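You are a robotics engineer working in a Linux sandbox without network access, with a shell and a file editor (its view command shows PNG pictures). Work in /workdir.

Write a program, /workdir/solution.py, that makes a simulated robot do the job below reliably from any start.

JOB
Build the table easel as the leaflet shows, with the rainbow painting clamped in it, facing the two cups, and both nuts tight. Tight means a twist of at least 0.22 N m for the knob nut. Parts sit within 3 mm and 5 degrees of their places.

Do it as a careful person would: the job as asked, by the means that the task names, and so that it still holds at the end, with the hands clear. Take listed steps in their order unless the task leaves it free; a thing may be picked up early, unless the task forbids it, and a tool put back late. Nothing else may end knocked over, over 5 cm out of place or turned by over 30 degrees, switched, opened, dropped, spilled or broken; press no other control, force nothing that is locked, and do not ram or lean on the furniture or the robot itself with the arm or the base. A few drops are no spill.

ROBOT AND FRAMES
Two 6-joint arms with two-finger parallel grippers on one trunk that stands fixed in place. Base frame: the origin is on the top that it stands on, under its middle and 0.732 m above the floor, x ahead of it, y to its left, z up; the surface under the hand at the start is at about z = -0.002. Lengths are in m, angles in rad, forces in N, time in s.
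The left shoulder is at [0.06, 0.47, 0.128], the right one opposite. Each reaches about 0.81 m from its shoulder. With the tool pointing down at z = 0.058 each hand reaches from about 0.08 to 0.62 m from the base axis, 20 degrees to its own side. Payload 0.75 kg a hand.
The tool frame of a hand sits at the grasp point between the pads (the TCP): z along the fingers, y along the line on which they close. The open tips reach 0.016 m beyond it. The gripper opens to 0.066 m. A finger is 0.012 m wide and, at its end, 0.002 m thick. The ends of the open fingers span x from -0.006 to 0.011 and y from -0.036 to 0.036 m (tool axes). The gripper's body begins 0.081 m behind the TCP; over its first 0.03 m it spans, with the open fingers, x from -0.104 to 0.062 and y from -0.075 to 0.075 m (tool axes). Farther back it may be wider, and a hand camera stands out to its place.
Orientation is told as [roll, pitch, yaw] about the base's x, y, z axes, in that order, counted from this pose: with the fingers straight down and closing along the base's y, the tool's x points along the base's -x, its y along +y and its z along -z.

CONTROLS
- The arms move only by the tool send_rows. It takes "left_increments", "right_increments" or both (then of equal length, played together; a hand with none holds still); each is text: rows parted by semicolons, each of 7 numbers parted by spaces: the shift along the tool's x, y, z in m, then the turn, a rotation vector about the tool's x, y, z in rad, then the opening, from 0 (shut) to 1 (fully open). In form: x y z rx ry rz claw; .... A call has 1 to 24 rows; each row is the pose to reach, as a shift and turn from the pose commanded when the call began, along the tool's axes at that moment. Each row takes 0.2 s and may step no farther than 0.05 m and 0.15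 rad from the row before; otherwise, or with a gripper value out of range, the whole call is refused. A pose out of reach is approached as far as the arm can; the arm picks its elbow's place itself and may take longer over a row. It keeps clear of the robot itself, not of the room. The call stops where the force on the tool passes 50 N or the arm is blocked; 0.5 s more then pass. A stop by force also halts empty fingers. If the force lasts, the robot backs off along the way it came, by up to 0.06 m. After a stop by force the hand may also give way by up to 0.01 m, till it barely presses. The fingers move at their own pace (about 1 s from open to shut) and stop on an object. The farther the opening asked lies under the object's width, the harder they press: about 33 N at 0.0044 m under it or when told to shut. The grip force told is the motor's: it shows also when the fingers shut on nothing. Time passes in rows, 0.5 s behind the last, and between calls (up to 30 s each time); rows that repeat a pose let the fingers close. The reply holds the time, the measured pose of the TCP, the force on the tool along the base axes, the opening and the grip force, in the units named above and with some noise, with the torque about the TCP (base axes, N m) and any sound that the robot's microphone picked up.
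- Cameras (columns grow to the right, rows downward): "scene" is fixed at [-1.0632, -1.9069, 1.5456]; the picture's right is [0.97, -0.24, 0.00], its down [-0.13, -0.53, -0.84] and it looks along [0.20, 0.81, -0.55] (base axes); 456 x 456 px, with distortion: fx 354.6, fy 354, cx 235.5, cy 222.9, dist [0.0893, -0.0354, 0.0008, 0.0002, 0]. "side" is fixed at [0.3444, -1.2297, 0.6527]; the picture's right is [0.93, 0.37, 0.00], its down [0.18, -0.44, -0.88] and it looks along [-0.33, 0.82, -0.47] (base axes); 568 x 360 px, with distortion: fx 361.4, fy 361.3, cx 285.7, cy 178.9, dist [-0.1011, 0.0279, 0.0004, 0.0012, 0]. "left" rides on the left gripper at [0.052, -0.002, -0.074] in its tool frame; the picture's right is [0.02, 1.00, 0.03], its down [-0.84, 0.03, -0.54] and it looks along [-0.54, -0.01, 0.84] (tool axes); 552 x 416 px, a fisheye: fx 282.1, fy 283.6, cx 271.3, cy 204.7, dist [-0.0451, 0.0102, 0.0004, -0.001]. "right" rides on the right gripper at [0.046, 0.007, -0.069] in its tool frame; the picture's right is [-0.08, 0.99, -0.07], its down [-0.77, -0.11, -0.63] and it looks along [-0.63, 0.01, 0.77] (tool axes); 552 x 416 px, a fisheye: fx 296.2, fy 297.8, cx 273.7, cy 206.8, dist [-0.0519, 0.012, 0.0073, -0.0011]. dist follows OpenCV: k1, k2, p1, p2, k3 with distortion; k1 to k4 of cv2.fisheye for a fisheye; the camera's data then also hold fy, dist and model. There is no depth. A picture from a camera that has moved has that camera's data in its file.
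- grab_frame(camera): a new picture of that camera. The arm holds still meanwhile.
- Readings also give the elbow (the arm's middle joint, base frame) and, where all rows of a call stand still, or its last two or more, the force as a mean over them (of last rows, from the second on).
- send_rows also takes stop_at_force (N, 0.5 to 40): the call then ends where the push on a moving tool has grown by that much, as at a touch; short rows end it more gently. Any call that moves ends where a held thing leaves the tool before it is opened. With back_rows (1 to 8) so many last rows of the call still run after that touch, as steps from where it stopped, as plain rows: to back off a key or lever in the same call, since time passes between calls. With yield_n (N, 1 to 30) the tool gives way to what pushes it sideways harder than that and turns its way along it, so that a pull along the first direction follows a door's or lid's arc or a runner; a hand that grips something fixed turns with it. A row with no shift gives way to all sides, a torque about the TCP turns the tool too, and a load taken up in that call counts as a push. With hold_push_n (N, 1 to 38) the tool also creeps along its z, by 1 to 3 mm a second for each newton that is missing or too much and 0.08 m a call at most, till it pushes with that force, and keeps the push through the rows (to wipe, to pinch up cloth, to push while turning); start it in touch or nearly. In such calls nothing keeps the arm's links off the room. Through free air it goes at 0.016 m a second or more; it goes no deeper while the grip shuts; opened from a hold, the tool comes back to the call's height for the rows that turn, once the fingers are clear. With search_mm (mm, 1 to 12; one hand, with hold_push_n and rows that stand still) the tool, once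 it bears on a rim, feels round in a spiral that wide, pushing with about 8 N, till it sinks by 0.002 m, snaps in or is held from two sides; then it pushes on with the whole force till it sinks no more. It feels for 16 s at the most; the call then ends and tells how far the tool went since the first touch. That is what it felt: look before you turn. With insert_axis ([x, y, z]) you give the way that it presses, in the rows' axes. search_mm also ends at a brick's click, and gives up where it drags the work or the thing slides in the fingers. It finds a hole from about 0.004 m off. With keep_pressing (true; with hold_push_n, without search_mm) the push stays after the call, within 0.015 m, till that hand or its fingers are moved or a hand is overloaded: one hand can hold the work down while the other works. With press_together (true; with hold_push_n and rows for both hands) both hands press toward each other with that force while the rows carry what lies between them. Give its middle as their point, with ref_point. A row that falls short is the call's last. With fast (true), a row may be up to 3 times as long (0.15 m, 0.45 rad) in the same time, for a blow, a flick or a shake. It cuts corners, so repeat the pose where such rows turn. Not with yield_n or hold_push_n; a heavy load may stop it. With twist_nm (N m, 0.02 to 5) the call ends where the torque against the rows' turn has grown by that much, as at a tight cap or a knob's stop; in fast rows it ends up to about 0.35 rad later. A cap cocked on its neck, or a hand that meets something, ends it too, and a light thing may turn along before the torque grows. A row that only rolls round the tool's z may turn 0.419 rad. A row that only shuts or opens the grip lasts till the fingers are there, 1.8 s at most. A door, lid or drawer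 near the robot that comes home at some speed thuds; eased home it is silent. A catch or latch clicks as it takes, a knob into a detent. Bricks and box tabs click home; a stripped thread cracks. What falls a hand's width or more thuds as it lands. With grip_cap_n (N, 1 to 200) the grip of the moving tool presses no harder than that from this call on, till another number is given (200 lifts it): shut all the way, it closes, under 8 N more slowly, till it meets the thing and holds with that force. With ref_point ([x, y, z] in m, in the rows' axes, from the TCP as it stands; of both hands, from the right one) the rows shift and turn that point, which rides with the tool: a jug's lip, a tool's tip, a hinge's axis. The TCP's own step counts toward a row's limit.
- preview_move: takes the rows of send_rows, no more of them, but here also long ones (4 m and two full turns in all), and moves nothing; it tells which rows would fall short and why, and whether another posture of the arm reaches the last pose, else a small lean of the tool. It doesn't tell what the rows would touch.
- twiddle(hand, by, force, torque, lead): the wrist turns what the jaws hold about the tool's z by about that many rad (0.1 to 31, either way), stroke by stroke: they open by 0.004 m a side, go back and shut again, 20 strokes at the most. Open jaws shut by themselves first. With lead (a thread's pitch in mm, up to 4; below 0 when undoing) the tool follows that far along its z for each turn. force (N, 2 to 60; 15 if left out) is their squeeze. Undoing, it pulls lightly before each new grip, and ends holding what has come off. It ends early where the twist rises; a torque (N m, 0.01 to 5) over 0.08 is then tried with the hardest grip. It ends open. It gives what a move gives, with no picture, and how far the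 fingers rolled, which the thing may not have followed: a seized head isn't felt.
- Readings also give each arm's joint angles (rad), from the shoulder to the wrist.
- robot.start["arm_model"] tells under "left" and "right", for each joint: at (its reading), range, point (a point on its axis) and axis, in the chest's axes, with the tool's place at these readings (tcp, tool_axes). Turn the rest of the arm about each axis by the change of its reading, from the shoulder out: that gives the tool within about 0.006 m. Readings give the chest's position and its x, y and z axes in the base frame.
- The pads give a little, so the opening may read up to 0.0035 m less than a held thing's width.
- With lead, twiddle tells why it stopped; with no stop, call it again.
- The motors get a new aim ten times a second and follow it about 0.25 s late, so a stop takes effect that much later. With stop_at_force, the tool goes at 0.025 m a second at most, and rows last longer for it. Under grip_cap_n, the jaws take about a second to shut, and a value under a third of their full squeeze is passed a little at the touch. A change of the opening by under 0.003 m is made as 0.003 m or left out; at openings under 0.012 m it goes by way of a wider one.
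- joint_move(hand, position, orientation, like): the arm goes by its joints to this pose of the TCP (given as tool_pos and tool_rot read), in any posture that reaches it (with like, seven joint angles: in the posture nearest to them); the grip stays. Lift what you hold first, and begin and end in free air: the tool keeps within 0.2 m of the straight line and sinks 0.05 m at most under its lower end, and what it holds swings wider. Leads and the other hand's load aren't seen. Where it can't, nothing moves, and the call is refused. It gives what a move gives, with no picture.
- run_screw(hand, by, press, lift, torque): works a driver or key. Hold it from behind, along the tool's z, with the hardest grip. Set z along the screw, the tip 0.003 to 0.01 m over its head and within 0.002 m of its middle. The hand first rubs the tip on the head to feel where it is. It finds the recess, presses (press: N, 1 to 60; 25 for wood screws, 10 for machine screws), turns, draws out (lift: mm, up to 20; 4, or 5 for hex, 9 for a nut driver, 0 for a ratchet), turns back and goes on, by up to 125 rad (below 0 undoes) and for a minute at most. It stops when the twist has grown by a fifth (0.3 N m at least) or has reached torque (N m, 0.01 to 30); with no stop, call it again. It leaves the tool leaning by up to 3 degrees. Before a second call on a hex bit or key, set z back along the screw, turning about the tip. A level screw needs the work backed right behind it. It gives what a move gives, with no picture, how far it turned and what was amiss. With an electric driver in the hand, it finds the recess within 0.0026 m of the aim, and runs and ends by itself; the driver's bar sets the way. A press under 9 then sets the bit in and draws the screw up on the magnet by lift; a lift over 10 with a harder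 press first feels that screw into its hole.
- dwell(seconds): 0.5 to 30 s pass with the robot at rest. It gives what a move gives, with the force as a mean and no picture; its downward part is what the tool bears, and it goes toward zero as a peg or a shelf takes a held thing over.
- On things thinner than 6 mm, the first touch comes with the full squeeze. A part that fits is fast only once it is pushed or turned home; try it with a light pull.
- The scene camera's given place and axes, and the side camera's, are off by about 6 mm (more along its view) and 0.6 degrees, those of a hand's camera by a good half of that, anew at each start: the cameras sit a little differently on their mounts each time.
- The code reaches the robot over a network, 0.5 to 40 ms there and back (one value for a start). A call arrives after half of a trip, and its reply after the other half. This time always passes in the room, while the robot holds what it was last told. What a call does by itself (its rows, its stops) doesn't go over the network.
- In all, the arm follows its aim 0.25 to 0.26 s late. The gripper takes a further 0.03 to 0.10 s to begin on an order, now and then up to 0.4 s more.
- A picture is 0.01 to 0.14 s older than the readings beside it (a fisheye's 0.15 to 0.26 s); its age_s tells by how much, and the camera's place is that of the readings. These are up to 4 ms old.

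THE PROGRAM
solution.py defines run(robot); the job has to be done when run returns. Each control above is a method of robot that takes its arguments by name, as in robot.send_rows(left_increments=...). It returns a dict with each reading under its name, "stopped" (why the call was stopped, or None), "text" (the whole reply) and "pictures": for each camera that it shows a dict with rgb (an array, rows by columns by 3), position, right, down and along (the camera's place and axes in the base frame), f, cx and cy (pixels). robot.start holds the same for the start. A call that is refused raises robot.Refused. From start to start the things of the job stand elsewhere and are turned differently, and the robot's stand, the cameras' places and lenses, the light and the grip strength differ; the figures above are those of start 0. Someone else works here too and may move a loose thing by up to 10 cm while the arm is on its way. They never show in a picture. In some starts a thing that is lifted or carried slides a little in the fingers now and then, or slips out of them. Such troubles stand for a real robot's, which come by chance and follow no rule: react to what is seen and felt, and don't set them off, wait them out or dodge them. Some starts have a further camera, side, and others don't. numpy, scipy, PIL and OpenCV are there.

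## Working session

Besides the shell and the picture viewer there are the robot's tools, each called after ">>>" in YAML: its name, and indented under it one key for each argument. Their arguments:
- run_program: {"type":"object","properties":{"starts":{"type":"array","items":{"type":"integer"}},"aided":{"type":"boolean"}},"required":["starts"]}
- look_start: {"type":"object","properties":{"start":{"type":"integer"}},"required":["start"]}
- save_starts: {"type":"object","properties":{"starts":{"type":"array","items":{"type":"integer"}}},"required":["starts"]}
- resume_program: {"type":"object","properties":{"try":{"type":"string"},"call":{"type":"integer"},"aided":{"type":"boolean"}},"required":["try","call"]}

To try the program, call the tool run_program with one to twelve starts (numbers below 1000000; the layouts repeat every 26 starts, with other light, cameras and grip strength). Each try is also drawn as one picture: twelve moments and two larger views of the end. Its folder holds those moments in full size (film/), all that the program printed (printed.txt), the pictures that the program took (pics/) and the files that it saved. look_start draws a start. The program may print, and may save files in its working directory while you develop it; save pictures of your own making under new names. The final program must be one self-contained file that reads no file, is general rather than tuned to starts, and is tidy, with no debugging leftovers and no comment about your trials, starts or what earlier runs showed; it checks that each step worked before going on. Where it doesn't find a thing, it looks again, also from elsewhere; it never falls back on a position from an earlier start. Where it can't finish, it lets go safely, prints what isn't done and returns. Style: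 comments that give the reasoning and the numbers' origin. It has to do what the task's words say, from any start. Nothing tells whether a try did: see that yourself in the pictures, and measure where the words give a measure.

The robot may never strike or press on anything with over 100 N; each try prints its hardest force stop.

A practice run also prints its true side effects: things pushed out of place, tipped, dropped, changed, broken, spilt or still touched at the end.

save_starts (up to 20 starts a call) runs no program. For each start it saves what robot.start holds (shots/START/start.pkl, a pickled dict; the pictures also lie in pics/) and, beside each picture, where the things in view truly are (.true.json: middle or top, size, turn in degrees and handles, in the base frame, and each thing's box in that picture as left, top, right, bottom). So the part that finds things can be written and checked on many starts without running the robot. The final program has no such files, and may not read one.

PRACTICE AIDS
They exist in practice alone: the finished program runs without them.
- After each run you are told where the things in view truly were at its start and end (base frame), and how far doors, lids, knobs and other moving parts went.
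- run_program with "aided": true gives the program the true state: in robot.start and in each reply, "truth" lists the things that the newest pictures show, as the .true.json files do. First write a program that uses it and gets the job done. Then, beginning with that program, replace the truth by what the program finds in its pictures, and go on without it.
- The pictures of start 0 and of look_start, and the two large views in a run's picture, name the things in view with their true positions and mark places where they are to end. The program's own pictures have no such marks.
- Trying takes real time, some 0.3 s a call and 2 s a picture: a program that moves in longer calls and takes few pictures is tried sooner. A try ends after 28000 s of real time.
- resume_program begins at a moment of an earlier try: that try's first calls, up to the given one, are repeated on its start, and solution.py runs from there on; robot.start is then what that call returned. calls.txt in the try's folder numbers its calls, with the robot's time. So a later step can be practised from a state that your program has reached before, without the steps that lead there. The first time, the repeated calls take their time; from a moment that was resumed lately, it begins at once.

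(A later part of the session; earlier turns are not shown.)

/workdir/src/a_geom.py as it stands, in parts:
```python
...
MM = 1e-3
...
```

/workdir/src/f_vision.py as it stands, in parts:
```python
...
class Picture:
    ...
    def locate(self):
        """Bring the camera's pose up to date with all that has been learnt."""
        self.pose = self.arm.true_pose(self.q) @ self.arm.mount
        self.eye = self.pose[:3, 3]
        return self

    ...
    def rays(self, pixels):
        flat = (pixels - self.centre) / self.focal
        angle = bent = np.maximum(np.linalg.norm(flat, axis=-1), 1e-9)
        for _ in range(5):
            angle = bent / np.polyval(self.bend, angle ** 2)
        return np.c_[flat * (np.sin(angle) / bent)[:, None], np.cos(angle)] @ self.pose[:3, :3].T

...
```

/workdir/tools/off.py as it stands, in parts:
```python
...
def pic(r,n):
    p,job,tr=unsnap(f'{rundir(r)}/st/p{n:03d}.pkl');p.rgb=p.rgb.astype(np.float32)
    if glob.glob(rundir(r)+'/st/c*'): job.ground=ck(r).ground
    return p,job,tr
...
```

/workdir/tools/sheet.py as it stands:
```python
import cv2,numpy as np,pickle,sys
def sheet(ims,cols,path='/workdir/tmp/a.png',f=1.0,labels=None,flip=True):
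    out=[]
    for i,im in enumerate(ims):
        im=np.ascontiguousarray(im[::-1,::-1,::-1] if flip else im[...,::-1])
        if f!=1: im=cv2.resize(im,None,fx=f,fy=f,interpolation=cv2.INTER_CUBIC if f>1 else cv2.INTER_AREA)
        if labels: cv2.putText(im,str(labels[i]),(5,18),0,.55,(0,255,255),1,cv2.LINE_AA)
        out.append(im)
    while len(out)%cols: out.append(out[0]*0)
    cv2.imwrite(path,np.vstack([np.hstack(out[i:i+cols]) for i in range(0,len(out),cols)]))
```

>>> run_program:
  starts: [15,16,17,18,19,21,22]
  aided: true

```text
start 15: the program ran to its end; ended at 833 s after 457 calls; force stops 0; side effects: none; picture: runs/043_start15/film.png
truly, at the start (base frame, m): easel base middle [0.232, -0.012, 0.011], turned -86.0 degrees; upright middle [0.328, 0.26, 0.017], turned -161.0 degrees; upright middle [0.379, 0.249, 0.017], turned 179.0 degrees; ledge peg middle [0.171, 0.324, 0.008], turned 170.0 degrees; ledge peg middle [0.156, 0.238, 0.008], turned -10.0 degrees; foot rail middle [0.311, -0.581, 0.0], turned 174.0 degrees; ledge middle [0.258, -0.302, 0.009], turned -110.0 degrees; rainbow painting middle [0.463, 0.213, 0.053], turned 91.0 degrees; clamp bar middle [0.086, -0.277, -0.001], turned 133.0 degrees; head rail middle [0.323, -0.488, -0.002], turned 2.0 degrees; steel cup middle [0.288, -0.41, 0.008], turned -148.0 degrees; steel cup middle [0.458, -0.406, 0.008], turned -179.0 degrees; knob nut middle [0.265, 0.408, -0.001], turned -72.0 degrees; knob nut middle [0.452, 0.06, -0.001], turned -14.0 degrees; clamp rest middle [0.381, -0.27, -0.002], turned -96.0 degrees; upright board middle [0.344, 0.254, -0.001], turned -91.0 degrees
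truly, at the end (base frame, m): easel base middle [0.232, -0.012, 0.011], turned -85.0 degrees; upright middle [0.249, 0.054, 0.131], turned -85.0 degrees; upright middle [0.259, -0.075, 0.131], turned -85.0 degrees; ledge peg middle [0.248, 0.068, 0.071], turned 7.0 degrees; ledge peg middle [0.063, 0.214, 0.0], turned -174.0 degrees; foot rail middle [0.253, -0.01, 0.038], turned 95.0 degrees; ledge middle [0.258, -0.302, 0.009], turned -110.0 degrees; rainbow painting middle [0.463, 0.213, 0.053], turned 91.0 degrees; clamp bar middle [0.086, -0.277, -0.001], turned 133.0 degrees; head rail middle [0.323, -0.488, -0.002], turned 2.0 degrees; steel cup middle [0.288, -0.41, 0.008], turned -148.0 degrees; steel cup middle [0.458, -0.406, 0.008], turned -179.0 degrees; knob nut middle [0.265, 0.408, -0.001], turned -72.0 degrees; peg board middle [0.156, 0.239, -0.003], turned -100.0 degrees; corner block middle [0.283, 0.614, 0.007], turned -104.0 degrees; upright board middle [0.344, 0.255, -0.001], turned -91.0 degrees
Setback (fit the pegs): the peg is no longer where it was.
Setback (fit the pegs): the peg is no longer where it was.
Setback (fit the pegs): the peg is no longer where it was.
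Setback (fit the pegs): the peg is no longer where it was.
Setback (fit the pegs): the peg is no longer where it was.
Setback (fit the pegs): the peg is no longer where it was.
Setback (fit the pegs): the peg is no longer where it was.
Setback (fit the pegs): the peg is no longer where it was.
['fit the pegs'] 457

start 16: the program ran to its end; ended at 2993 s after 1677 calls; force stops 0; side effects: none; picture: runs/043_start16/film.png
truly, at the start (base frame, m): easel base middle [0.388, 0.031, 0.018], turned -84.0 degrees; upright middle [0.305, 0.35, 0.026], turned -178.0 degrees; upright middle [0.37, 0.324, 0.024], turned -77.0 degrees; ledge peg middle [0.147, 0.282, 0.016], turned -176.0 degrees; ledge peg middle [0.153, 0.195, 0.016], turned 4.0 degrees; foot rail middle [0.301, -0.196, 0.008], turned 61.0 degrees; ledge middle [0.143, -0.086, 0.016], turned -95.0 degrees; rainbow painting middle [0.475, 0.331, 0.059], turned -83.0 degrees; clamp bar middle [0.42, -0.172, 0.013], turned -89.0 degrees; head rail middle [0.527, -0.436, 0.006], turned 41.0 degrees; steel cup middle [0.363, -0.431, 0.015], turned 124.0 degrees; steel cup middle [0.121, -0.279, 0.015], turned 172.0 degrees; knob nut middle [0.114, 0.044, 0.007], turned -12.0 degrees; knob nut middle [0.193, 0.039, 0.007], turned 58.0 degrees; peg board middle [0.154, 0.194, 0.005], turned -86.0 degrees; clamp rest middle [0.449, -0.158, 0.006], turned -84.0 degrees
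truly, at the end (base frame, m): easel base middle [0.26, -0.02, 0.018], turned -80.0 degrees; upright middle [0.27, 0.044, 0.132], turned -80.0 degrees; upright middle [0.291, -0.077, 0.132], turned -80.0 degrees; ledge peg middle [0.269, 0.056, 0.075], turned 11.0 degrees; foot rail middle [0.28, -0.017, 0.044], turned 100.0 degrees; ledge middle [0.268, -0.019, 0.098], turned -80.0 degrees; rainbow painting middle [0.261, -0.02, 0.147], turned -80.0 degrees; clamp bar middle [0.267, -0.019, 0.2], turned -80.0 degrees; head rail middle [0.279, -0.017, 0.237], turned -80.0 degrees; steel cup middle [0.211, -0.068, 0.021], turned -105.0 degrees; steel cup middle [0.198, 0.01, 0.021], turned -109.0 degrees; knob nut middle [0.29, -0.077, 0.25], turned -65.0 degrees; knob nut middle [0.27, 0.044, 0.25], turned 173.0 degrees; top block middle [0.288, -0.572, 0.009], turned -139.0 degrees; spacer block middle [0.272, -0.666, 0.015], turned -87.0 degrees; drive roller middle [0.42, -0.674, 0.02], turned 36.0 degrees
Setback (fit the nuts): the fingers didn't close on the base.
[] 1677

start 17: the program ran to its end; ended at 1837 s after 1105 calls; force stops 0; side effects: none; picture: runs/043_start17/film.png
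truly, at the start (base frame, m): easel base middle [0.363, 0.074, 0.014], turned -4.0 degrees; upright middle [0.336, 0.405, 0.023], turned 176.0 degrees; upright middle [0.385, 0.405, 0.023], turned 171.0 degrees; ledge peg middle [0.255, 0.436, 0.012], turned -177.0 degrees; ledge peg middle [0.26, 0.352, 0.012], turned 3.0 degrees; foot rail middle [0.519, -0.336, 0.004], turned 173.0 degrees; ledge middle [0.278, -0.195, 0.012], turned -174.0 degrees; rainbow painting middle [0.529, 0.336, 0.055], turned 87.0 degrees; clamp bar middle [0.448, -0.162, 0.009], turned -81.0 degrees; head rail middle [0.229, -0.348, 0.002], turned -83.0 degrees; steel cup middle [0.186, -0.042, 0.011], turned 80.0 degrees; steel cup middle [0.28, -0.26, 0.011], turned -107.0 degrees; knob nut middle [0.214, 0.075, 0.003], turned -118.0 degrees; knob nut middle [0.112, 0.354, 0.003], turned 17.0 degrees; clamp rest middle [0.459, -0.165, 0.002], turned -78.0 degrees; peg board middle [0.26, 0.351, 0.002], turned -87.0 degrees
truly, at the end (base frame, m): easel base middle [0.269, 0.001, 0.014], turned -79.0 degrees; upright middle [0.3, -0.056, 0.129], turned -79.0 degrees; upright middle [0.277, 0.066, 0.129], turned -79.0 degrees; foot rail middle [0.289, 0.005, 0.04], turned -79.0 degrees; ledge middle [0.276, 0.002, 0.095], turned -79.0 degrees; rainbow painting middle [0.269, -0.001, 0.144], turned -79.0 degrees; clamp bar middle [0.274, 0.002, 0.197], turned -79.0 degrees; head rail middle [0.286, 0.004, 0.234], turned 101.0 degrees; steel cup middle [0.059, -0.222, 0.011], turned -88.0 degrees; steel cup middle [0.28, -0.26, 0.011], turned -107.0 degrees; knob nut middle [0.299, -0.057, 0.253], turned 109.0 degrees; knob nut middle [0.112, 0.354, 0.003], turned 17.0 degrees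; peg board middle [0.259, 0.352, 0.002], turned -87.0 degrees; upright board middle [0.361, 0.412, 0.004], turned -78.0 degrees; top block middle [0.295, -0.547, 0.006], turned -84.0 degrees; drive roller middle [0.395, -0.586, 0.018], turned 150.0 degrees
Setback (fit the nuts): no hand has a way to handle the nut.
Setback (fit the nuts): no hand has a way to handle the nut.
Setback (fit the nuts): no hand has a way to handle the nut.
Setback (fit the nuts): no hand has a way to handle the nut.
Setback (fit the nuts): no hand has a way to handle the nut.
Setback (fit the nuts): no hand has a way to handle the nut.
Setback (fit the nuts): no hand has a way to handle the nut.
Setback (fit the nuts): no hand has a way to handle the nut.
['fit the nuts'] 1105

start 18: the program ran to its end; ended at 3276 s after 2017 calls; force stops 0; side effects: none; picture: runs/043_start18/film.png
truly, at the start (base frame, m): easel base middle [0.345, 0.114, 0.016], turned -86.0 degrees; upright middle [0.352, 0.384, 0.024], turned -42.0 degrees; upright middle [0.402, 0.358, 0.024], turned 162.0 degrees; ledge peg middle [0.249, 0.513, 0.014], turned 180.0 degrees; ledge peg middle [0.248, 0.432, 0.014], turned 0.0 degrees; foot rail middle [0.558, -0.219, 0.006], turned -32.0 degrees; ledge middle [0.189, -0.307, 0.014], turned -11.0 degrees; rainbow painting middle [0.479, 0.379, 0.055], turned -100.0 degrees; clamp bar middle [0.38, -0.137, 0.011], turned -74.0 degrees; head rail middle [0.285, -0.093, 0.004], turned -100.0 degrees; steel cup middle [0.135, -0.064, 0.013], turned -163.0 degrees; steel cup middle [0.146, -0.171, 0.013], turned -155.0 degrees; knob nut middle [0.193, 0.312, 0.005], turned -69.0 degrees; knob nut middle [0.133, 0.155, 0.005], turned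 102.0 degrees; clamp rest middle [0.408, -0.165, 0.004], turned -75.0 degrees; leaflet middle [0.586, 0.061, 0.128], turned -99.0 degrees
truly, at the end (base frame, m): easel base middle [0.24, 0.007, 0.016], turned -90.0 degrees; upright middle [0.26, 0.066, 0.125], turned -90.0 degrees; upright middle [0.259, -0.052, 0.125], turned -90.0 degrees; ledge peg middle [0.26, 0.078, 0.07], turned 18.0 degrees; ledge peg middle [0.26, -0.064, 0.07], turned 178.0 degrees; foot rail middle [0.26, 0.007, 0.04], turned 90.0 degrees; ledge middle [0.248, 0.007, 0.093], turned -90.0 degrees; rainbow painting middle [0.241, 0.006, 0.139], turned -90.0 degrees; clamp bar middle [0.246, 0.007, 0.19], turned -90.0 degrees; head rail middle [0.259, 0.007, 0.225], turned 88.0 degrees; steel cup middle [0.186, -0.031, 0.018], turned -108.0 degrees; steel cup middle [0.186, 0.046, 0.018], turned -82.0 degrees; knob nut middle [0.259, 0.066, 0.237], turned 162.0 degrees; knob nut middle [0.259, -0.052, 0.237], turned 8.0 degrees; drive roller middle [0.306, -0.54, 0.021], turned 155.0 degrees; top roller middle [0.364, -0.553, 0.02], turned 156.0 degrees
Setback (fit the clamp bar): the clamp bar is no longer where it was.
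[] 2017

start 19: the program ran to its end; ended at 3150 s after 1801 calls; force stops 0; side effects: none; picture: runs/043_start19/film.png
truly, at the start (base frame, m): easel base middle [0.381, 0.011, 0.012], turned -87.0 degrees; upright middle [0.324, 0.348, 0.018], turned 176.0 degrees; upright middle [0.371, 0.339, 0.018], turned 175.0 degrees; ledge peg middle [0.357, -0.285, 0.009], turned -162.0 degrees; ledge peg middle [0.333, -0.21, 0.009], turned 17.0 degrees; foot rail middle [0.102, -0.276, 0.001], turned 0.0 degrees; ledge middle [0.196, 0.279, 0.01], turned 97.0 degrees; rainbow painting middle [0.473, 0.232, 0.055], turned 91.0 degrees; clamp bar middle [0.425, -0.254, 0.007], turned -74.0 degrees; head rail middle [0.462, -0.393, -0.001], turned 15.0 degrees; steel cup middle [0.277, -0.384, 0.009], turned -174.0 degrees; steel cup middle [0.201, -0.014, 0.009], turned -97.0 degrees; knob nut middle [0.21, 0.111, 0.0], turned 88.0 degrees; knob nut middle [0.153, 0.078, 0.0], turned -140.0 degrees; peg board middle [0.333, -0.209, -0.002], turned 108.0 degrees; slotted block middle [0.473, 0.232, 0.004], turned -88.0 degrees
truly, at the end (base frame, m): easel base middle [0.254, -0.001, 0.012], turned -93.0 degrees; upright middle [0.279, 0.062, 0.132], turned -93.0 degrees; upright middle [0.271, -0.067, 0.132], turned -93.0 degrees; ledge peg middle [0.271, -0.08, 0.072], turned -10.0 degrees; ledge peg middle [0.281, 0.075, 0.072], turned 179.0 degrees; foot rail middle [0.276, -0.003, 0.039], turned 86.0 degrees; ledge middle [0.262, -0.001, 0.097], turned -93.0 degrees; rainbow painting middle [0.255, -0.002, 0.148], turned -94.0 degrees; clamp bar middle [0.26, -0.001, 0.203], turned -93.0 degrees; head rail middle [0.274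, -0.003, 0.242], turned -93.0 degrees; steel cup middle [0.192, -0.039, 0.015], turned -57.0 degrees; steel cup middle [0.198, 0.043, 0.015], turned -176.0 degrees; knob nut middle [0.278, 0.062, 0.255], turned 23.0 degrees; knob nut middle [0.27, -0.067, 0.255], turned -115.0 degrees; drive roller middle [0.398, -0.666, 0.016], turned 144.0 degrees; corner block middle [0.361, 0.678, 0.01], turned -117.0 degrees
Setback (bring the base within reach): the nut is no longer where it was.
Setback (fit the pegs): the fingers didn't close on the peg.
[] 1801

start 21: the program ran to its end; ended at 2810 s after 1946 calls; force stops 0; side effects: none; picture: runs/043_start21/film.png
truly, at the start (base frame, m): easel base middle [0.324, 0.024, 0.012], turned 11.0 degrees; upright middle [0.29, 0.336, 0.019], turned 144.0 degrees; upright middle [0.327, 0.356, 0.019], turned -119.0 degrees; ledge peg middle [0.153, 0.356, 0.01], turned -175.0 degrees; ledge peg middle [0.161, 0.275, 0.01], turned 6.0 degrees; foot rail middle [0.231, -0.386, 0.002], turned 167.0 degrees; ledge middle [0.291, -0.214, 0.01], turned -83.0 degrees; rainbow painting middle [0.416, 0.294, 0.053], turned 115.0 degrees; clamp bar middle [0.389, -0.195, 0.008], turned -82.0 degrees; head rail middle [0.406, -0.402, 0.0], turned -51.0 degrees; steel cup middle [0.17, -0.216, 0.009], turned -31.0 degrees; steel cup middle [0.264, -0.508, 0.009], turned -2.0 degrees; knob nut middle [0.178, -0.116, 0.001], turned -170.0 degrees; knob nut middle [0.158, 0.107, 0.001], turned 94.0 degrees; clamp rest middle [0.391, -0.191, 0.0], turned -85.0 degrees; leaflet middle [0.576, -0.036, 0.126], turned -82.0 degrees
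truly, at the end (base frame, m): easel base middle [0.229, 0.006, 0.012], turned 85.0 degrees; upright middle [0.204, -0.054, 0.128], turned -95.0 degrees; upright middle [0.215, 0.071, 0.128], turned -96.0 degrees; ledge peg middle [0.216, 0.083, 0.07], turned 0.0 degrees; foot rail middle [0.208, 0.008, 0.038], turned -95.0 degrees; ledge middle [0.222, 0.007, 0.093], turned 85.0 degrees; rainbow painting middle [0.229, 0.005, 0.142], turned 85.0 degrees; clamp bar middle [0.224, 0.007, 0.196], turned 85.0 degrees; head rail middle [0.21, 0.009, 0.233], turned -95.0 degrees; steel cup middle [0.29, 0.041, 0.015], turned -112.0 degrees; steel cup middle [0.283, -0.039, 0.015], turned -38.0 degrees; knob nut middle [0.205, -0.054, 0.246], turned 63.0 degrees; knob nut middle [0.216, 0.071, 0.246], turned 131.0 degrees; top block middle [0.338, -0.62, 0.004], turned -33.0 degrees; corner block middle [0.18, 0.683, 0.01], turned -78.0 degrees; spacer block middle [0.278, -0.73, 0.008], turned -47.0 degrees
[] 1946

start 22: the program ran to its end; ended at 2657 s after 1498 calls; force stops 0; side effects: none; picture: runs/043_start22/film.png
truly, at the start (base frame, m): easel base middle [0.362, 0.02, 0.012], turned -89.0 degrees; upright middle [0.32, 0.302, 0.02], turned -18.0 degrees; upright middle [0.368, 0.311, 0.02], turned 37.0 degrees; ledge peg middle [0.232, 0.4, 0.01], turned -175.0 degrees; ledge peg middle [0.237, 0.295, 0.01], turned 174.0 degrees; foot rail middle [0.571, -0.422, 0.002], turned 62.0 degrees; ledge middle [0.365, -0.233, 0.01], turned -83.0 degrees; rainbow painting middle [0.54, 0.3, 0.055], turned 81.0 degrees; clamp bar middle [0.44, -0.238, 0.007], turned -85.0 degrees; head rail middle [0.14, -0.124, 0.0], turned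 -176.0 degrees; steel cup middle [0.271, -0.442, 0.009], turned -51.0 degrees; steel cup middle [0.137, -0.333, 0.009], turned 120.0 degrees; knob nut middle [0.18, -0.023, 0.001], turned 46.0 degrees; knob nut middle [0.182, 0.308, 0.001], turned 163.0 degrees; upright board middle [0.348, 0.302, 0.002], turned -93.0 degrees; peg board middle [0.241, 0.31, -0.001], turned -85.0 degrees
truly, at the end (base frame, m): easel base middle [0.237, 0.004, 0.012], turned -91.0 degrees; upright middle [0.258, 0.068, 0.131], turned -91.0 degrees; upright middle [0.256, -0.06, 0.131], turned -91.0 degrees; ledge peg middle [0.259, 0.082, 0.072], turned 17.0 degrees; foot rail middle [0.258, 0.004, 0.039], turned -91.0 degrees; ledge middle [0.244, 0.004, 0.096], turned -91.0 degrees; rainbow painting middle [0.236, 0.005, 0.146], turned -91.0 degrees; clamp bar middle [0.242, 0.004, 0.201], turned -91.0 degrees; head rail middle [0.256, 0.004, 0.24], turned -91.0 degrees; steel cup middle [0.178, -0.036, 0.015], turned 159.0 degrees; steel cup middle [0.178, 0.046, 0.015], turned -153.0 degrees; knob nut middle [0.255, -0.06, 0.253], turned -133.0 degrees; knob nut middle [0.257, 0.068, 0.253], turned -157.0 degrees; top block middle [0.307, -0.605, 0.004], turned -58.0 degrees; spacer block middle [0.262, -0.683, 0.009], turned -117.0 degrees; drive roller middle [0.412, -0.706, 0.015], turned 175.0 degrees
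[] 1498
```

```bash
cd /workdir; tools/lg 043_start15 270 400 2 | grep -vE "glide|insert miss" | cut -c1-150 | grep -vE "fit (base|upright|foot|nut|cup|ledge|clamp|head|paint)" | head -90
```

```text
 272 PIC 53 right
 272 look_at foot rail 0.93 [0.11 0.64 0.37] TRUE [-0.2 -0.9 -0.2] tilt 0
 272 MARK fit the pegs real 534 cpu 73 clock 450.3 rss 480
 272 MARK peg real 534 cpu 73 clock 450.3 rss 480
 274 PIC 54 right
 277 PIC 55 left
 280 PIC 56 right
 280 peg cand 0.5 [ 345. -346.   17.] -165 0.07
 283 PIC 57 left
 283 peg cand 0.82 [180. 321.  17.] 80 0.7
 283 peg cand 0.67 [242.  98.  17.] -154 0.24
 283 peg cand 0.62 [220.  93.  17.] -5 0.14
 283 peg cand 0.62 [165. 236.  17.] -96 0.69
 285 PIC 58 left
 285   fit peg 0.1 69 0.84 1.5
 285 peg cand 0.94 [181. 322.  17.] 80 0.77
 285 peg cand 0.59 [178. 304.  17.] -96 0.37
 285 peg cand 0.55 [191. 344.  17.] -119 0.09
 285 peg cand 0.52 [183. 335.  17.] 160 0.12
 285 peg cand 0.52 [194. 330.  17.] -16 0.2
 285 peg cand 0.46 [194. 342.  17.] 34 0.07
 285 peg cand 0.45 [176. 312.  17.] -142 0.18
 285 peg cand 0.44 [181. 272.  17.] 0 0.16
 299 fetch peg direct 0.46635918977932206 by table 4.522794680140151 here 0.22572023629900445 finish 0.2309075256941034
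 299 take left peg [  5.51   0.   -13.  ] [-0.97  0.    0.26] [0.26 0.   0.97]
 302 PIC 59 left
 302   fit peg 0.1 65 0.69 1.1
 302   fit peg 3 64 0.7 0.7
 303 PIC 60 left
 303   fit peg 0.1 61 0.77 0.4
 303   fit peg 3 62 0.72 0.3
 308 gone [ 0.31  0.61 -0.43  3.39 -1.24  4.77] width 15.1
 310 PIC 61 left
 310   fit peg 0.7 51 0.69 1.4
 310   fit peg 5 51 0.65 1.1
 310   fit peg 8 52 0.61 0.5
 313 PIC 62 left
 313   fit peg 0.7 48 0.67 0.7
 313   fit peg 5 50 0.69 1.8
 313   fit peg 8 43 0.72 0.8
 315 settle 2 0.4 0.6
 317 PIC 63 right
 317   fit peg 0.7 57 0.71 1.1
 317   fit peg 5 58 0.67 0.6
 317   fit peg 8 59 0.62 0.3
 318 settle 1 0.3 1.3
 321 PIC 64 right
 321   fit peg 0.7 55 0.59 1.1
 321   fit peg 5 56 0.55 0.3
 321   fit peg 8 57 0.53 0.4
 323 settle 2 0.2 0.4
 329 entered 12.8 of 12.5
 331 short [-0.91  0.58  6.65]
 339 PIC 65 left
 339   fit peg 0.1 44 0.77 1.6
 339   fit peg 3 44 0.73 0.9
 339 look_at peg 0.77 [0.31 0.57 2.28] TRUE [-0.4  1.   0.4] tilt 87
 339 MARK peg real 651 cpu 81 clock 555.8 rss 480
 343 PIC 66 right
 346 PIC 67 left
 346   fit peg 0.1 33 0.9 0.8
 349 PIC 68 right
 352 PIC 69 left
 352 peg cand 0.68 [165. 238.  17.] -96 0.62
 352 peg cand 0.64 [218.  94.  17.] 0 0.2
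 352 peg cand 0.51 [358. 381.  17.] 80 0.06
 354 PIC 70 left
 354   fit peg 0.1 62 0.59 0.9
 354   fit peg 3 62 0.55 0.4
 354 peg cand 0.91 [164. 237.  17.] -96 0.53
 354 peg cand 0.56 [172. 257.  17.] 69 0.29
 354 peg cand 0.51 [169. 237.  17.] -142 0.49
 354 peg cand 0.5 [177. 249.  17.] 0 0.09
 354 peg cand 0.5 [164. 255.  17.] 115 0.09
 354 peg cand 0.5 [159. 249.  17.] 172 0.06
 354 peg cand 0.5 [177. 239.  17.] -51 0.06
 354 peg cand 0.45 [169. 210.  17.] 103 0.15
 354 lost peg 0.5867697061796054
 356 PIC 71 left
 356 peg cand 0.79 [165. 237.  17.] -96 0.56
 356 peg cand 0.61 [158. 210.  17.] 69 0.14
 358 PIC 72 left
 358   fit peg 0.1 23 0.68 1.1
 358 peg cand 0.82 [165. 237.  17.] -96 0.6
 360 fetch peg direct inf by table 4.911368241260235 here 0.21358915939637163 finish 0.22880288644396546
 360 take left peg [  4.2   0.  -13. ] [-1.  0. -0.] [-0.  0.  1.]
 363 PIC 73 left
 363   fit peg 0.1 68 0.54 1.6
 363   fit peg 3 66 0.54 0.6
 364 PIC 74 left
```

```bash
cd /workdir && tools/lq 043_start17 1030 1105 | tail -22; cat tools/why_grasp.py; ls runs/043_start17/st/c* | tail -3
```

```text
1049 look_at peg 0.96 [-0.1 0.07 1.53] TRUE [-0.9 -0.2 1. ] tilt 89
1051 fetch nut direct inf by table inf here inf finish 0.21
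1051 TROUBLE no hand has a way to handle the nut
1053 fetch nut direct inf by table inf here inf finish 0.21
1053 TROUBLE no hand has a way to handle the nut
1055 fetch nut direct inf by table inf here inf finish 0.21
1055 TROUBLE no hand has a way to handle the nut
1079 fetch nut direct inf by table inf here inf finish 0.21
1079 TROUBLE no hand has a way to handle the nut
1081 fetch nut direct inf by table inf here inf finish 0.21
1081 TROUBLE no hand has a way to handle the nut
1083 fetch nut direct inf by table inf here inf finish 0.21
1083 TROUBLE no hand has a way to handle the nut
1085 fetch nut direct inf by table inf here inf finish 0.21
1085 TROUBLE no hand has a way to handle the nut
1105 fetch nut direct inf by table inf here inf finish 0.21
1105 TROUBLE no hand has a way to handle the nut
"""why_grasp.py RUN CALL PART : reach and nearest obstacles for each grasp of a loose part"""
from off import *
def explain(job,part,T=None):
    h=job.handling(part)
    for a,arm in enumerate(job.arms):
        for g in range(len(h.grasps)):
            if not np.isfinite(h.holding[a,g]): continue
            G=(part.T if T is None else T)@h.grasps[g];q,m=arm.postures(G)
            if m<-.05: continue
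            c,r=arm.balls(q,h.openings[g]);c=c[0];r=r.copy();r[28:]+=.003
            out=[('table',(c[:,2]-r).min(),(c[:,2]-r).argmin())]
            for b in h.spaces[a].bodies:
                d=b.distance(c)-r
                if b.shape is ARM_COLUMN: d=d[:-8]
                out.append(([k for k,v in globals().items() if v is b.shape][0],d.min(),d.argmin()))
            o=min(out,key=lambda o:o[1])
            if o[1]>-.03: print(a,g,(part.kind.pads[g][:3,3]*1e3).round(),'z',G[:3,2],'xz %.1f m %.2f room %.0f'%(G[2,0],m,arm.kin.elbow_room(G)*1e3),o[0],round(o[1]*1e3),o[2])
if __name__=='__main__':
    job=ck(sys.argv[1],int(sys.argv[2]));job.setbacks=0
    for part in job.parts:
        if part.name.startswith(sys.argv[3]) and not part.seat and part.known: print(part.T[:3].round(3));explain(job,part)
    print([(b.T[:3,3],heading(b.T[:3,0]),b.size) for b in job.belief.fixed if b.shape is LEAFLET])
runs/043_start17/st/c1083.pkl
runs/043_start17/st/c1085.pkl
runs/043_start17/st/c1105.pkl
```

```bash
cd /workdir && tools/lg 043_start15 364 420 2 | grep -vE "glide|insert miss|cand.* 0\.[0-4][0-9]*$" | cut -c1-150 | grep -vE "fit (base|upright|foot|nut|cup|ledge|clamp|head|paint)" | head -48; tools/py tools/why_grasp.py 043_start17 1105 nut | sort -k13 | head -20; cat tools/why.py
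```

```text
 364 PIC 74 left
 364   fit peg 0.1 67 0.54 0.6
 364   fit peg 3 69 0.64 0.9
 369 gone [ 0.17  0.87 -0.54  2.62  0.22 -5.13] width 15.1
 371 PIC 75 left
 371   fit peg 0.7 49 0.56 1.0
 371   fit peg 5 47 0.5 1.3
 371   fit peg 8 50 0.43 0.9
 374 PIC 76 left
 374   fit peg 0.7 46 0.76 0.4
 374   fit peg 5 52 0.72 0.4
 374   fit peg 8 52 0.67 0.4
 375 settle 1 0.3 1.3
 385 PIC 77 left
 385   fit peg 0.1 65 0.7 1.3
 385   fit peg 3 64 0.67 1.0
 385 peg cand 0.84 [ 75. 213.  17.] 92 0.54
 385 fetch peg direct 0.788356355938461 by table 5.097626414240678 here 0.304644222942852 finish 0.22878710264072644
 385 take right peg [  6.26   0.   -13.  ] [-0.87  0.    0.5 ] [-0.5   0.   -0.87]
 391 PIC 78 right
 391   fit peg 0.1 57 0.35 1.6
 391   fit peg 3 57 0.28 1.1
 391 TROUBLE the peg is no longer where it was
 391 MARK fit the pegs real 730 cpu 89 clock 649.1 rss 480
 391 MARK peg real 730 cpu 89 clock 649.1 rss 480
 395 PIC 79 left
 395   fit peg 0.1 56 0.74 1.3
 395   fit peg 3 55 0.66 0.6
 395 peg cand 0.84 [ 71. 212.  17.] 92 0.53
 395 peg cand 0.34 [ 69. 212.  17.] 138 0.51
 395 fetch peg direct 1.2236500372388892 by table 5.02266674644704 here 0.3650992909386287 finish 0.22878274825224754
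 395 take right peg [  6.26   0.   -13.  ] [-0.87  0.    0.5 ] [-0.5   0.   -0.87]
 401 PIC 80 right
 401   fit peg 0.1 55 0.33 1.9
 401   fit peg 3 57 0.26 0.9
 401 TROUBLE the peg is no longer where it was
 401 MARK fit the pegs real 751 cpu 91 clock 678.2 rss 480
 401 MARK peg real 751 cpu 91 clock 678.2 rss 480
 405 PIC 81 left
 405   fit peg 0.1 65 0.74 0.6
 405   fit peg 3 63 0.67 0.8
 405 peg cand 0.84 [ 73. 212.  17.] 92 0.65
 405 peg cand 0.38 [ 76. 215.  17.] 46 0.63
 405 peg cand 0.33 [ 71. 212.  17.] 138 0.58
 405 fetch peg direct 1.7443941799992053 by table 5.435988356230846 here 0.545543634300079 finish 0.22878245252713703
 405 take right peg [  6.26   0.   -13.  ] [-0.87  0.    0.5 ] [-0.5   0.   -0.87]
 410 PIC 82 right
 410   fit peg 0.1 56 0.27 1.2
 [ 0.11  0.99  0.    0.35]
 [-0.    0.    1.    0.01]]
[[ 0.99 -0.11  0.    0.11]
[(array([0.52, 0.  , 0.  ]), -1.5311705341420996, np.float64(0.959687782516892)), (array([ 0.54, -0.9 ,  0.  ]), -1.4895643962277005, np.float64(0.9910903678690126))]
0 82 [0. 0. 5.] z [-0.06  0.5  -0.87] xz -0.5 m -0.02 room -40 ARM_PLATE -1 14
0 54 [0. 0. 5.] z [ 0.34  0.79 -0.5 ] xz -0.9 m 0.01 room -27 table -11 57
0 2 [0. 0. 5.] z [ 0.86  0.1  -0.5 ] xz -0.9 m 0.02 room -85 ARM_COLUMN -24 35
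0 28 [0. 0. 5.] z [ 0.7   0.52 -0.5 ] xz -0.9 m 0.05 room -51 table -10 57
0 107 [0. 0. 5.] z [-0.42  0.57 -0.71] xz -0.7 m 0.01 room -25 ARM_PLATE -5 15
0 108 [0. 0. 5.] z [-0.3   0.4  -0.87] xz -0.5 m 0.04 room -40 ARM_PLATE -5 15
0 109 [0. 0. 4.] z [-0.16  0.21 -0.97] xz -0.3 m 0.08 room -57 ARM_COLUMN -29 53
0 133 [0. 0. 5.] z [-0.65  0.28 -0.71] xz -0.7 m 0.14 room -35 ARM_PLATE -5 15
0 72 [0. 0. 4.] z [-0.1  -0.24 -0.97] xz -0.3 m 0.20 room -86 ARM_COLUMN -29 36
0 134 [0. 0. 5.] z [-0.46  0.2  -0.87] xz -0.5 m 0.23 room -47 ARM_PLATE -5 15
0 22 [0. 0. 5.] z [-0.7  -0.08 -0.71] xz -0.7 m 0.24 room -55 ARM_PLATE -5 15
0 58 [0. 0. 3.] z [-0. -0. -1.] xz 0.0 m 0.28 room -77 ARM_COLUMN -13 35
0 136 [0. 0. 3.] z [-0. -0. -1.] xz -0.0 m 0.28 room -77 ARM_COLUMN -13 53
0 45 [0. 0. 3.] z [-0. -0. -1.] xz -0.0 m 0.29 room -73 ARM_COLUMN -27 36
0 6 [0. 0. 3.] z [-0. -0. -1.] xz 0.0 m 0.29 room -73 ARM_COLUMN -27 43
0 32 [0. 0. 3.] z [-0. -0. -1.] xz 0.0 m 0.29 room -75 ARM_COLUMN -30 35
"""why.py RUN pic:part ... : zoomed view of a part's fit; green = edge found, red = missed, cyan/magenta = faint ones"""
from off import *
def why(run,n,name,size=380):
    p,job,tr=pic(run,n);p.locate()
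    part=max([q for q in job.parts if q.name.startswith(name)],key=lambda q:prominence(p,q.body))
    f=Fit(p,part)
    if f.count<12: return cv2.resize(p.rgb.astype(np.uint8),(size,size))
    o=f.outline;o.place(f.body());off,seen=o.search(1.5);ok=ramp(seen,.1,.35)*ramp(abs(off),1.5,.7)>.5
    c=(o.pixels.max(0)+o.pixels.min(0))/2;r=np.ptp(o.pixels,axis=0).max()/2+10;z=size/(2*r)
    M=np.array([[z,0,size/2-z*c[0]],[0,z,size/2-z*c[1]]])
    im=cv2.warpAffine((255*(p.rgb/255)**.7).astype(np.uint8),M,(size,size),flags=cv2.INTER_CUBIC)
    for u,g,s in zip(o.pixels,ok,o.faint): cv2.circle(im,tuple(int(16*a) for a in M@np.r_[u,1]),24,[[(255,0,0),(255,0,255)],[(0,255,0),(0,255,255)]][int(g)][int(s)],-1,cv2.LINE_AA,4)
    print(n,name,f.count,round(f.quality,2),round(f.colour_match(),2));return im
if __name__=='__main__':
    a=[x.split(':') for x in sys.argv[1:]];sheet([why(r,int(n),m) for r,n,m in a],min(4,len(a)),labels=[x[0][-2:]+':'+x[1] for x in a])
```

```bash
cd /workdir && tools/py tools/why.py 043_start15:70:peg 043_start15:78:peg 043_start15:79:peg 043_start15:80:peg; cp tmp/a.png tmp/b.png; grep PIC runs/043_start17/log.txt | tail -1; tools/py tools/off.py 043_start17 $(grep PIC runs/043_start17/log.txt | tail -1 | awk '{print $3}') "f=1.3,cols=1"
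```

```text
70 peg 62 0.69 0.86
78 peg 57 0.77 0.45
79 peg 53 0.89 0.83
80 peg 55 0.79 0.42
1|1087 PIC 173 left
```

View /workdir/tmp/b.png

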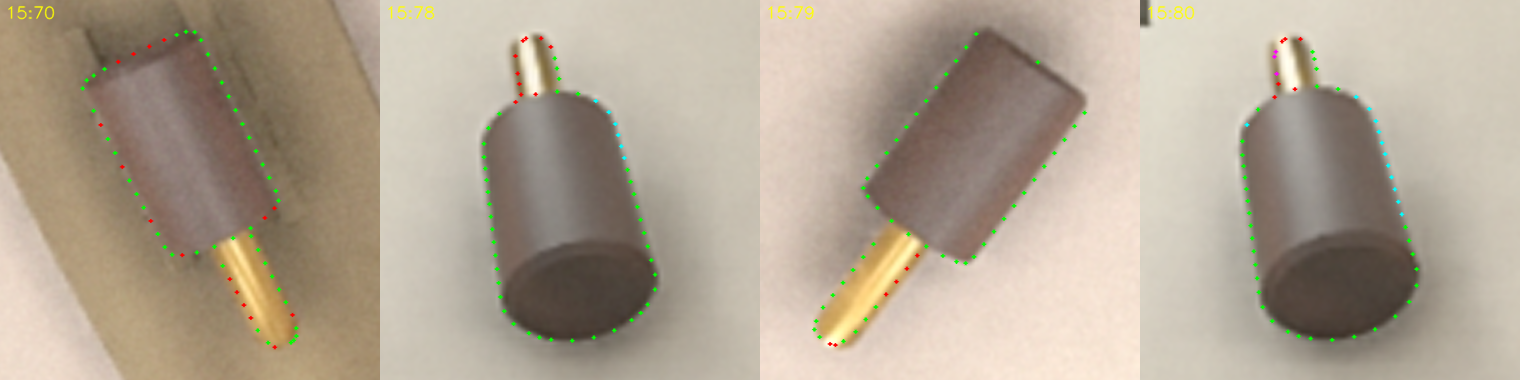

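View /workdir/tmp/a.png

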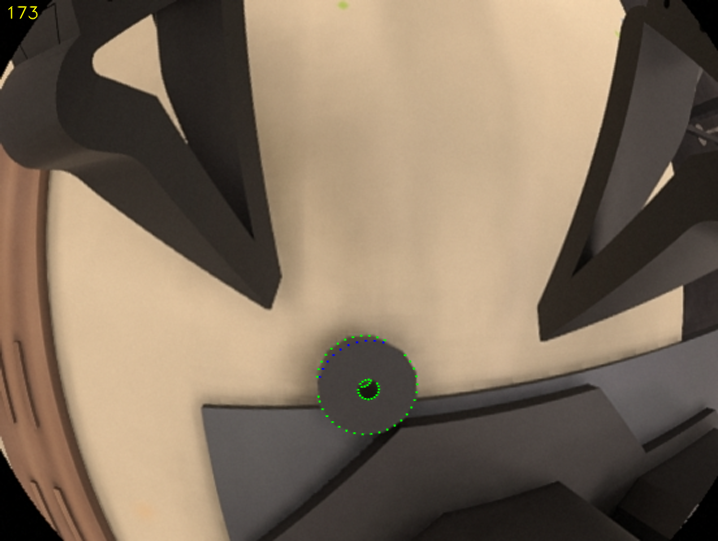

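```bash
cd /workdir && cat tools/dev.py | head -40; cat > tmp/q2.py <<'E'
from off import *
p,job,tr=pic('043_start17',173);p.locate();print(p.eye)
for name,(u,v) in dict(corner=(203,406),edge=(560,379),oct1=(410,418),oct2=(596,386),oct1top=(405,428),oct2top=(598,394),octl=(300,520)).items():
    px=p.limit-np.array([[u,v]])/1.3;r=p.rays(px)[0]
    print(name,[((p.eye+r*(h*MM-p.eye[2])/r[2])[:2]*1e3-[60,470]).round() for h in (0,3,9)])
E
tools/py tmp/q2.py
```

```text
import sys,glob,pickle,time;sys.path.insert(0,'/workdir/tools')
for _f in sorted(glob.glob('/workdir/src/*.py')): exec(compile(open(_f).read(),_f,'exec'))
VERB=0
def LOG(*a,level=1):
    if VERB: print(*a)
def MARK(*a): pass
def TRUE(*a): return ''
from sheet import sheet
from truth import truth
np.set_printoptions(precision=2,suppress=True,linewidth=220)
SHAPES={'easel base':BASE,'upright':UPRIGHT,'foot rail':FOOT_RAIL,'ledge peg':PEG,'ledge':LEDGE,'rainbow painting':PAINTING,'clamp bar':CLAMP_BAR,'head rail':HEAD_RAIL,'knob nut':NUT,'steel cup':CUP}
def scale_of(T): return np.mean([t['size'][0]*1e3/n for t in T for k,n in(('easel base',200),('ledge',168),('head rail',160)) if t['name']==k]+[t['size'][2]*1e3/254 for t in T if t['name']=='upright'])
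def overlay(p,belief,f=2,mask=True):
    p.locate();im=p.rgb.copy()
    if mask: im[p.sight<1]=im[p.sight<1]*.7+[0,0,70]
    im=cv2.resize(im.astype(np.uint8),None,fx=f,fy=f,interpolation=cv2.INTER_CUBIC)
    for t in belief.things:
        if t.known:
            o=Outline(p,t.body,belief.bodies(but=[t]))
            for u,s in zip(o.pixels,o.faint): cv2.circle(im,tuple(int(round((a*f+(f-1)/2)*16)) for a in u),int(7*f),(0,0,255) if s else (0,255,0),-1,cv2.LINE_AA,4)
    return im
def load(s,run='007'):
    st=pickle.load(open(f'/workdir/shots/{s}/start.pkl','rb'));d=pickle.load(open(f'/workdir/runs/{run}_start{s}/log.pkl','rb'))
    B=Belief();arms={h:ArmModel(B,st,h) for h in d};P=[]
    for h,a in arms.items():
        for p in d[h]['pics']:
            a.q=p['q'];a.width=p['w'];P.append(Picture(p['c'],a,(np.zeros((0,3)),np.zeros(0))));P[-1].tag=p['tag'];P[-1].truth=p['truth']
    return B,arms,P
def boot(s):
    B,arms,P=load(s)
    for a in arms.values(): learn_camera(a,[p for p in P if p.arm is a and p.width>.06])
    Q=[p for p in P if p.width>.06];base=Thing(B,'easel base',BASE);r=Rest(BASE);LOW,HIGH=(-.03,-.72),(.72,.66)
    C=sorted([c for p in Q for c in Chart([p],LOW,HIGH,.006).candidates(r,1,2)],key=lambda c:-c[0])[:3]
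    choose(base,C,Q,30);examine(base,P,10)
    for n,r in(('ledge',Rest(LEDGE)),('foot rail',Rest(FOOT_RAIL,turns=2))):
        t=Thing(B,n,r.shape);choose(t,Chart(Q,LOW,HIGH).candidates(r,B.size,2),Q);examine(t,P,8)
    return B,arms,P
[0.13 0.32 0.13]
corner [array([ 104., -107.]), array([ 103., -108.]), array([ 101., -111.])]
edge [array([ -34., -106.]), array([ -32., -107.]), array([ -27., -109.])]
oct1 [array([  31., -100.]), array([  32., -102.]), array([  33., -104.])]
oct2 [array([-58., -98.]), array([-55., -99.]), array([ -49., -102.])]
oct1top [array([ 33., -97.]), array([ 34., -98.]), array([  35., -101.])]
oct2top [array([-60., -94.]), array([-57., -95.]), array([-51., -98.])]
octl [array([ 74., -57.]), array([ 73., -60.]), array([ 73., -64.])]
```

```bash
cd /workdir && cat tools/lay.py | head -30; tools/py tools/lay.py 8 10 20 34 36 46 60 62 72; cat exp/j5.py
```

```text
"""lay.py starts : top views from the truth"""
exec(open('/workdir/tools/dev.py').read())
ims=[];S=[int(a) for a in sys.argv[1:]]
for s in S:
    im=np.full((430,700,3),255,np.uint8);P=lambda p:(int(350-p[1]*500),int(390-p[0]*500))
    for y in(.47,-.47): cv2.rectangle(im,P((-.05,y-.11)),P((.17,y+.11)),(90,90,90),1);cv2.circle(im,P((.06,y)),300,(200,200,255),1)
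    cv2.circle(im,P((0,0)),29,(90,90,90),1)
    for t in truth(s):
        c,z=np.array(t['centre']),list(t['size']);n=t['name'];R=rot(t['yaw']*DEG*Z)
        if n=='rainbow painting': print(s,t)
        if n in('upright','ledge peg'): continue
        if n=='rainbow painting' and t.get('tilt',0)>40: z[1]=z[2]
        pts=[P(c+R@[a*z[0]/2,b*z[1]/2,0]) for a,b in((1,1),(1,-1),(-1,-1),(-1,1))]
        cv2.polylines(im,[np.array(pts)],True,(255,0,0) if 'paint' in n else (0,130,0) if n in SHAPES else (0,0,0),1,cv2.LINE_AA)
        if z[0]>.08: cv2.putText(im,n[:7],(P(c)[0]-20,P(c)[1]),0,.33,(0,0,200),1,cv2.LINE_AA)
    ims.append(im)
sheet(ims,2,labels=S,flip=False)
8 {'name': 'rainbow painting', 'centre': [0.507, 0.268, 0.009], 'size': [0.12, 0.015, 0.096], 'yaw': -80.0, 'tilt': 86, 'foot_top_z': [-0.003, 0.021], 'box': [315, 198, 395, 270]}
10 {'name': 'rainbow painting', 'centre': [0.413, 0.213, 0.009], 'size': [0.12, 0.015, 0.097], 'yaw': -87.0, 'tilt': 85, 'foot_top_z': [-0.004, 0.022], 'box': [407, 94, 536, 189]}
20 {'name': 'rainbow painting', 'centre': [0.459, 0.259, 0.005], 'size': [0.125, 0.016, 0.1], 'yaw': -67.0, 'tilt': 90, 'foot_top_z': [-0.003, 0.013], 'box': [267, 113, 390, 225]}
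34 {'name': 'rainbow painting', 'centre': [0.508, 0.275, 0.009], 'size': [0.12, 0.015, 0.096], 'yaw': -79.0, 'tilt': 86, 'foot_top_z': [-0.003, 0.021], 'box': [311, 219, 379, 278]}
36 {'name': 'rainbow painting', 'centre': [0.417, 0.206, 0.021], 'size': [0.12, 0.015, 0.097], 'yaw': -88.0, 'tilt': 70, 'foot_top_z': [-0.004, 0.046], 'box': [388, 122, 496, 195]}
46 {'name': 'rainbow painting', 'centre': [0.439, 0.247, 0.005], 'size': [0.125, 0.016, 0.1], 'yaw': -61.0, 'tilt': 90, 'foot_top_z': [-0.003, 0.013], 'box': [310, 120, 427, 241]}
60 {'name': 'rainbow painting', 'centre': [0.502, 0.263, 0.009], 'size': [0.12, 0.015, 0.096], 'yaw': -86.0, 'tilt': 86, 'foot_top_z': [-0.003, 0.02], 'box': [264, 144, 380, 221]}
62 {'name': 'rainbow painting', 'centre': [0.418, 0.209, 0.022], 'size': [0.12, 0.015, 0.097], 'yaw': -89.0, 'tilt': 72, 'foot_top_z': [-0.004, 0.048], 'box': [342, 111, 473, 196]}
72 {'name': 'rainbow painting', 'centre': [0.455, 0.258, 0.005], 'size': [0.125, 0.016, 0.1], 'yaw': -68.0, 'tilt': 90, 'foot_top_z': [-0.003, 0.013], 'box': [305, 147, 416, 257]}
def run(robot):
    job=begin(robot)
    try:
        part=[p for p in job.parts if p.name=='painting'][0];arm=job.arms[0];s=job.belief.size
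        def look(tag):
            p=arm.picture();r=DEV['reply']
            LOG(tag,[(t['centre'],t['yaw'],t.get('tilt')) for t in DEV['truth'] if 'paint' in t['name']],arm.width,r['left_grasp_force'],arm.T[:3,3]*1e3,r['left_contact_force'],level=0);return p
        tip=np.array([4.5,0,16])*MM
        def press(T,by):
            job.go(arm,arm.postures(moved(T,.03*Z))[0]);start=moved(T,.006*Z);arm.settle(start,-Z,[tip],.8*MM)
            LOG('gone',arm.glide(start,-Z,.02,.003,push=by),level=0)
        if abs(part.T[0,2])>.8:
            hold=pose(frame(-Y,-Z),8*s*MM*Y)@shift(*-tip)
            press(part.T@hold,.005);look('pressed')
            T0=part.T;W=arm.root@arm.kin.forward(arm.wish)
            route=[nudged(T0,np.array(d)) for d in ([0,0,0,0,0,-.4],[0,0,0,0,0,-1.3])]
            arm.follow(arm.postures(np.array(route)@inv(T0)@W)[0],.2);look('dragged')
            part.kind.rests[1].put(part,route[-1],8,6);job.let_go(arm,OPEN);job.inspect(part);mark('dragged')
        L,H=102*MM*s,16*MM*s
        pivot=part.T@shift(0,-H/2,-L/2)
        def tool(theta,a):
            A,B=np.array([0,H,L-a]),np.array([0,3*MM,L])
            y=unit(A-B);z=np.cross(SX*X,y);y=y*np.sign(-z[1]);z=z*np.sign(-z[1])
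            return pivot@turn(-theta*X)@pose(np.column_stack([SX*X,y,z]),(A+B)/2)@shift(*-tip),norm(A-B)
        th=np.linspace(0,90,25)[1:]*DEG;a=np.linspace(60,50,25)[1:]*MM
        best=[]
        for SX in (1,-1):
            q,m=arm.postures(np.array([tool(*v)[0] for v in zip(th,a)]));c=Space(arm,job.ground,but=[part]).clearance(q,.04,True)
            LOG(SX,m.min(),c.min(),c[-1],level=0);best.append(m.min())
        SX=(1,-1)[np.argmax(best)]
        T,w=tool(0,.060)
        press(T,.005);look('there');mark('there')
        arm.grip(w-.001);edge=np.array([0,-H/2,-L/2])
        for k in range(9):
            now=math.atan2(part.T[2,2],part.T[2,1])
            if now>88*DEG: break
            more=min(20*DEG,91*DEG-now);P=apply(part.T,edge)*[1,1,0];axis=-part.T[:3,0]
            M=lambda t: shift(*P)@turn(axis*more*t)@shift(*-P)
            fwd=np.cross(axis,Z);T0=arm.T;W=arm.root@arm.kin.forward(arm.wish)
            goal=pose(W[:3,:3],T0[:3,3]-8*MM*Z+4*MM*fwd*(now<50*DEG))
            rows=[];w0=arm.width
            for t in np.linspace(0,1,5)[1:]:
                q=arm.postures(M(t)@between(W,goal,t))[0];arm.lead,arm.wish=np.clip(arm.lead+3*(q-arm.wish),-FRICTION,FRICTION),q
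                arm.opening=w0-.0031 if now<35*DEG else arm.opening
                aim=arm.kin.forward(arm.order(q));rows.append(arm.rows(np.array([aim]),arm.opening)['left_increments'])
            arm.aim=aim;arm.call('send_rows',left_increments=';'.join(rows))
            part.put(arm.T@inv(T0)@part.T,spread((1,4,4),(5,1,1)))
            q=job.track(look(k),part);LOG('fit',q,math.atan2(part.T[2,2],part.T[2,1])/DEG,apply(part.T,edge)*1e3,apply(inv(part.T)@arm.T,[tip+arm.width/2*Y,tip-arm.width/2*Y]).ravel()*1e3,level=0)
        job.let_go(arm,OPEN);look('end')
    except Exception: LOG(traceback.format_exc()[-300:],level=0)
    flush_pic()
```

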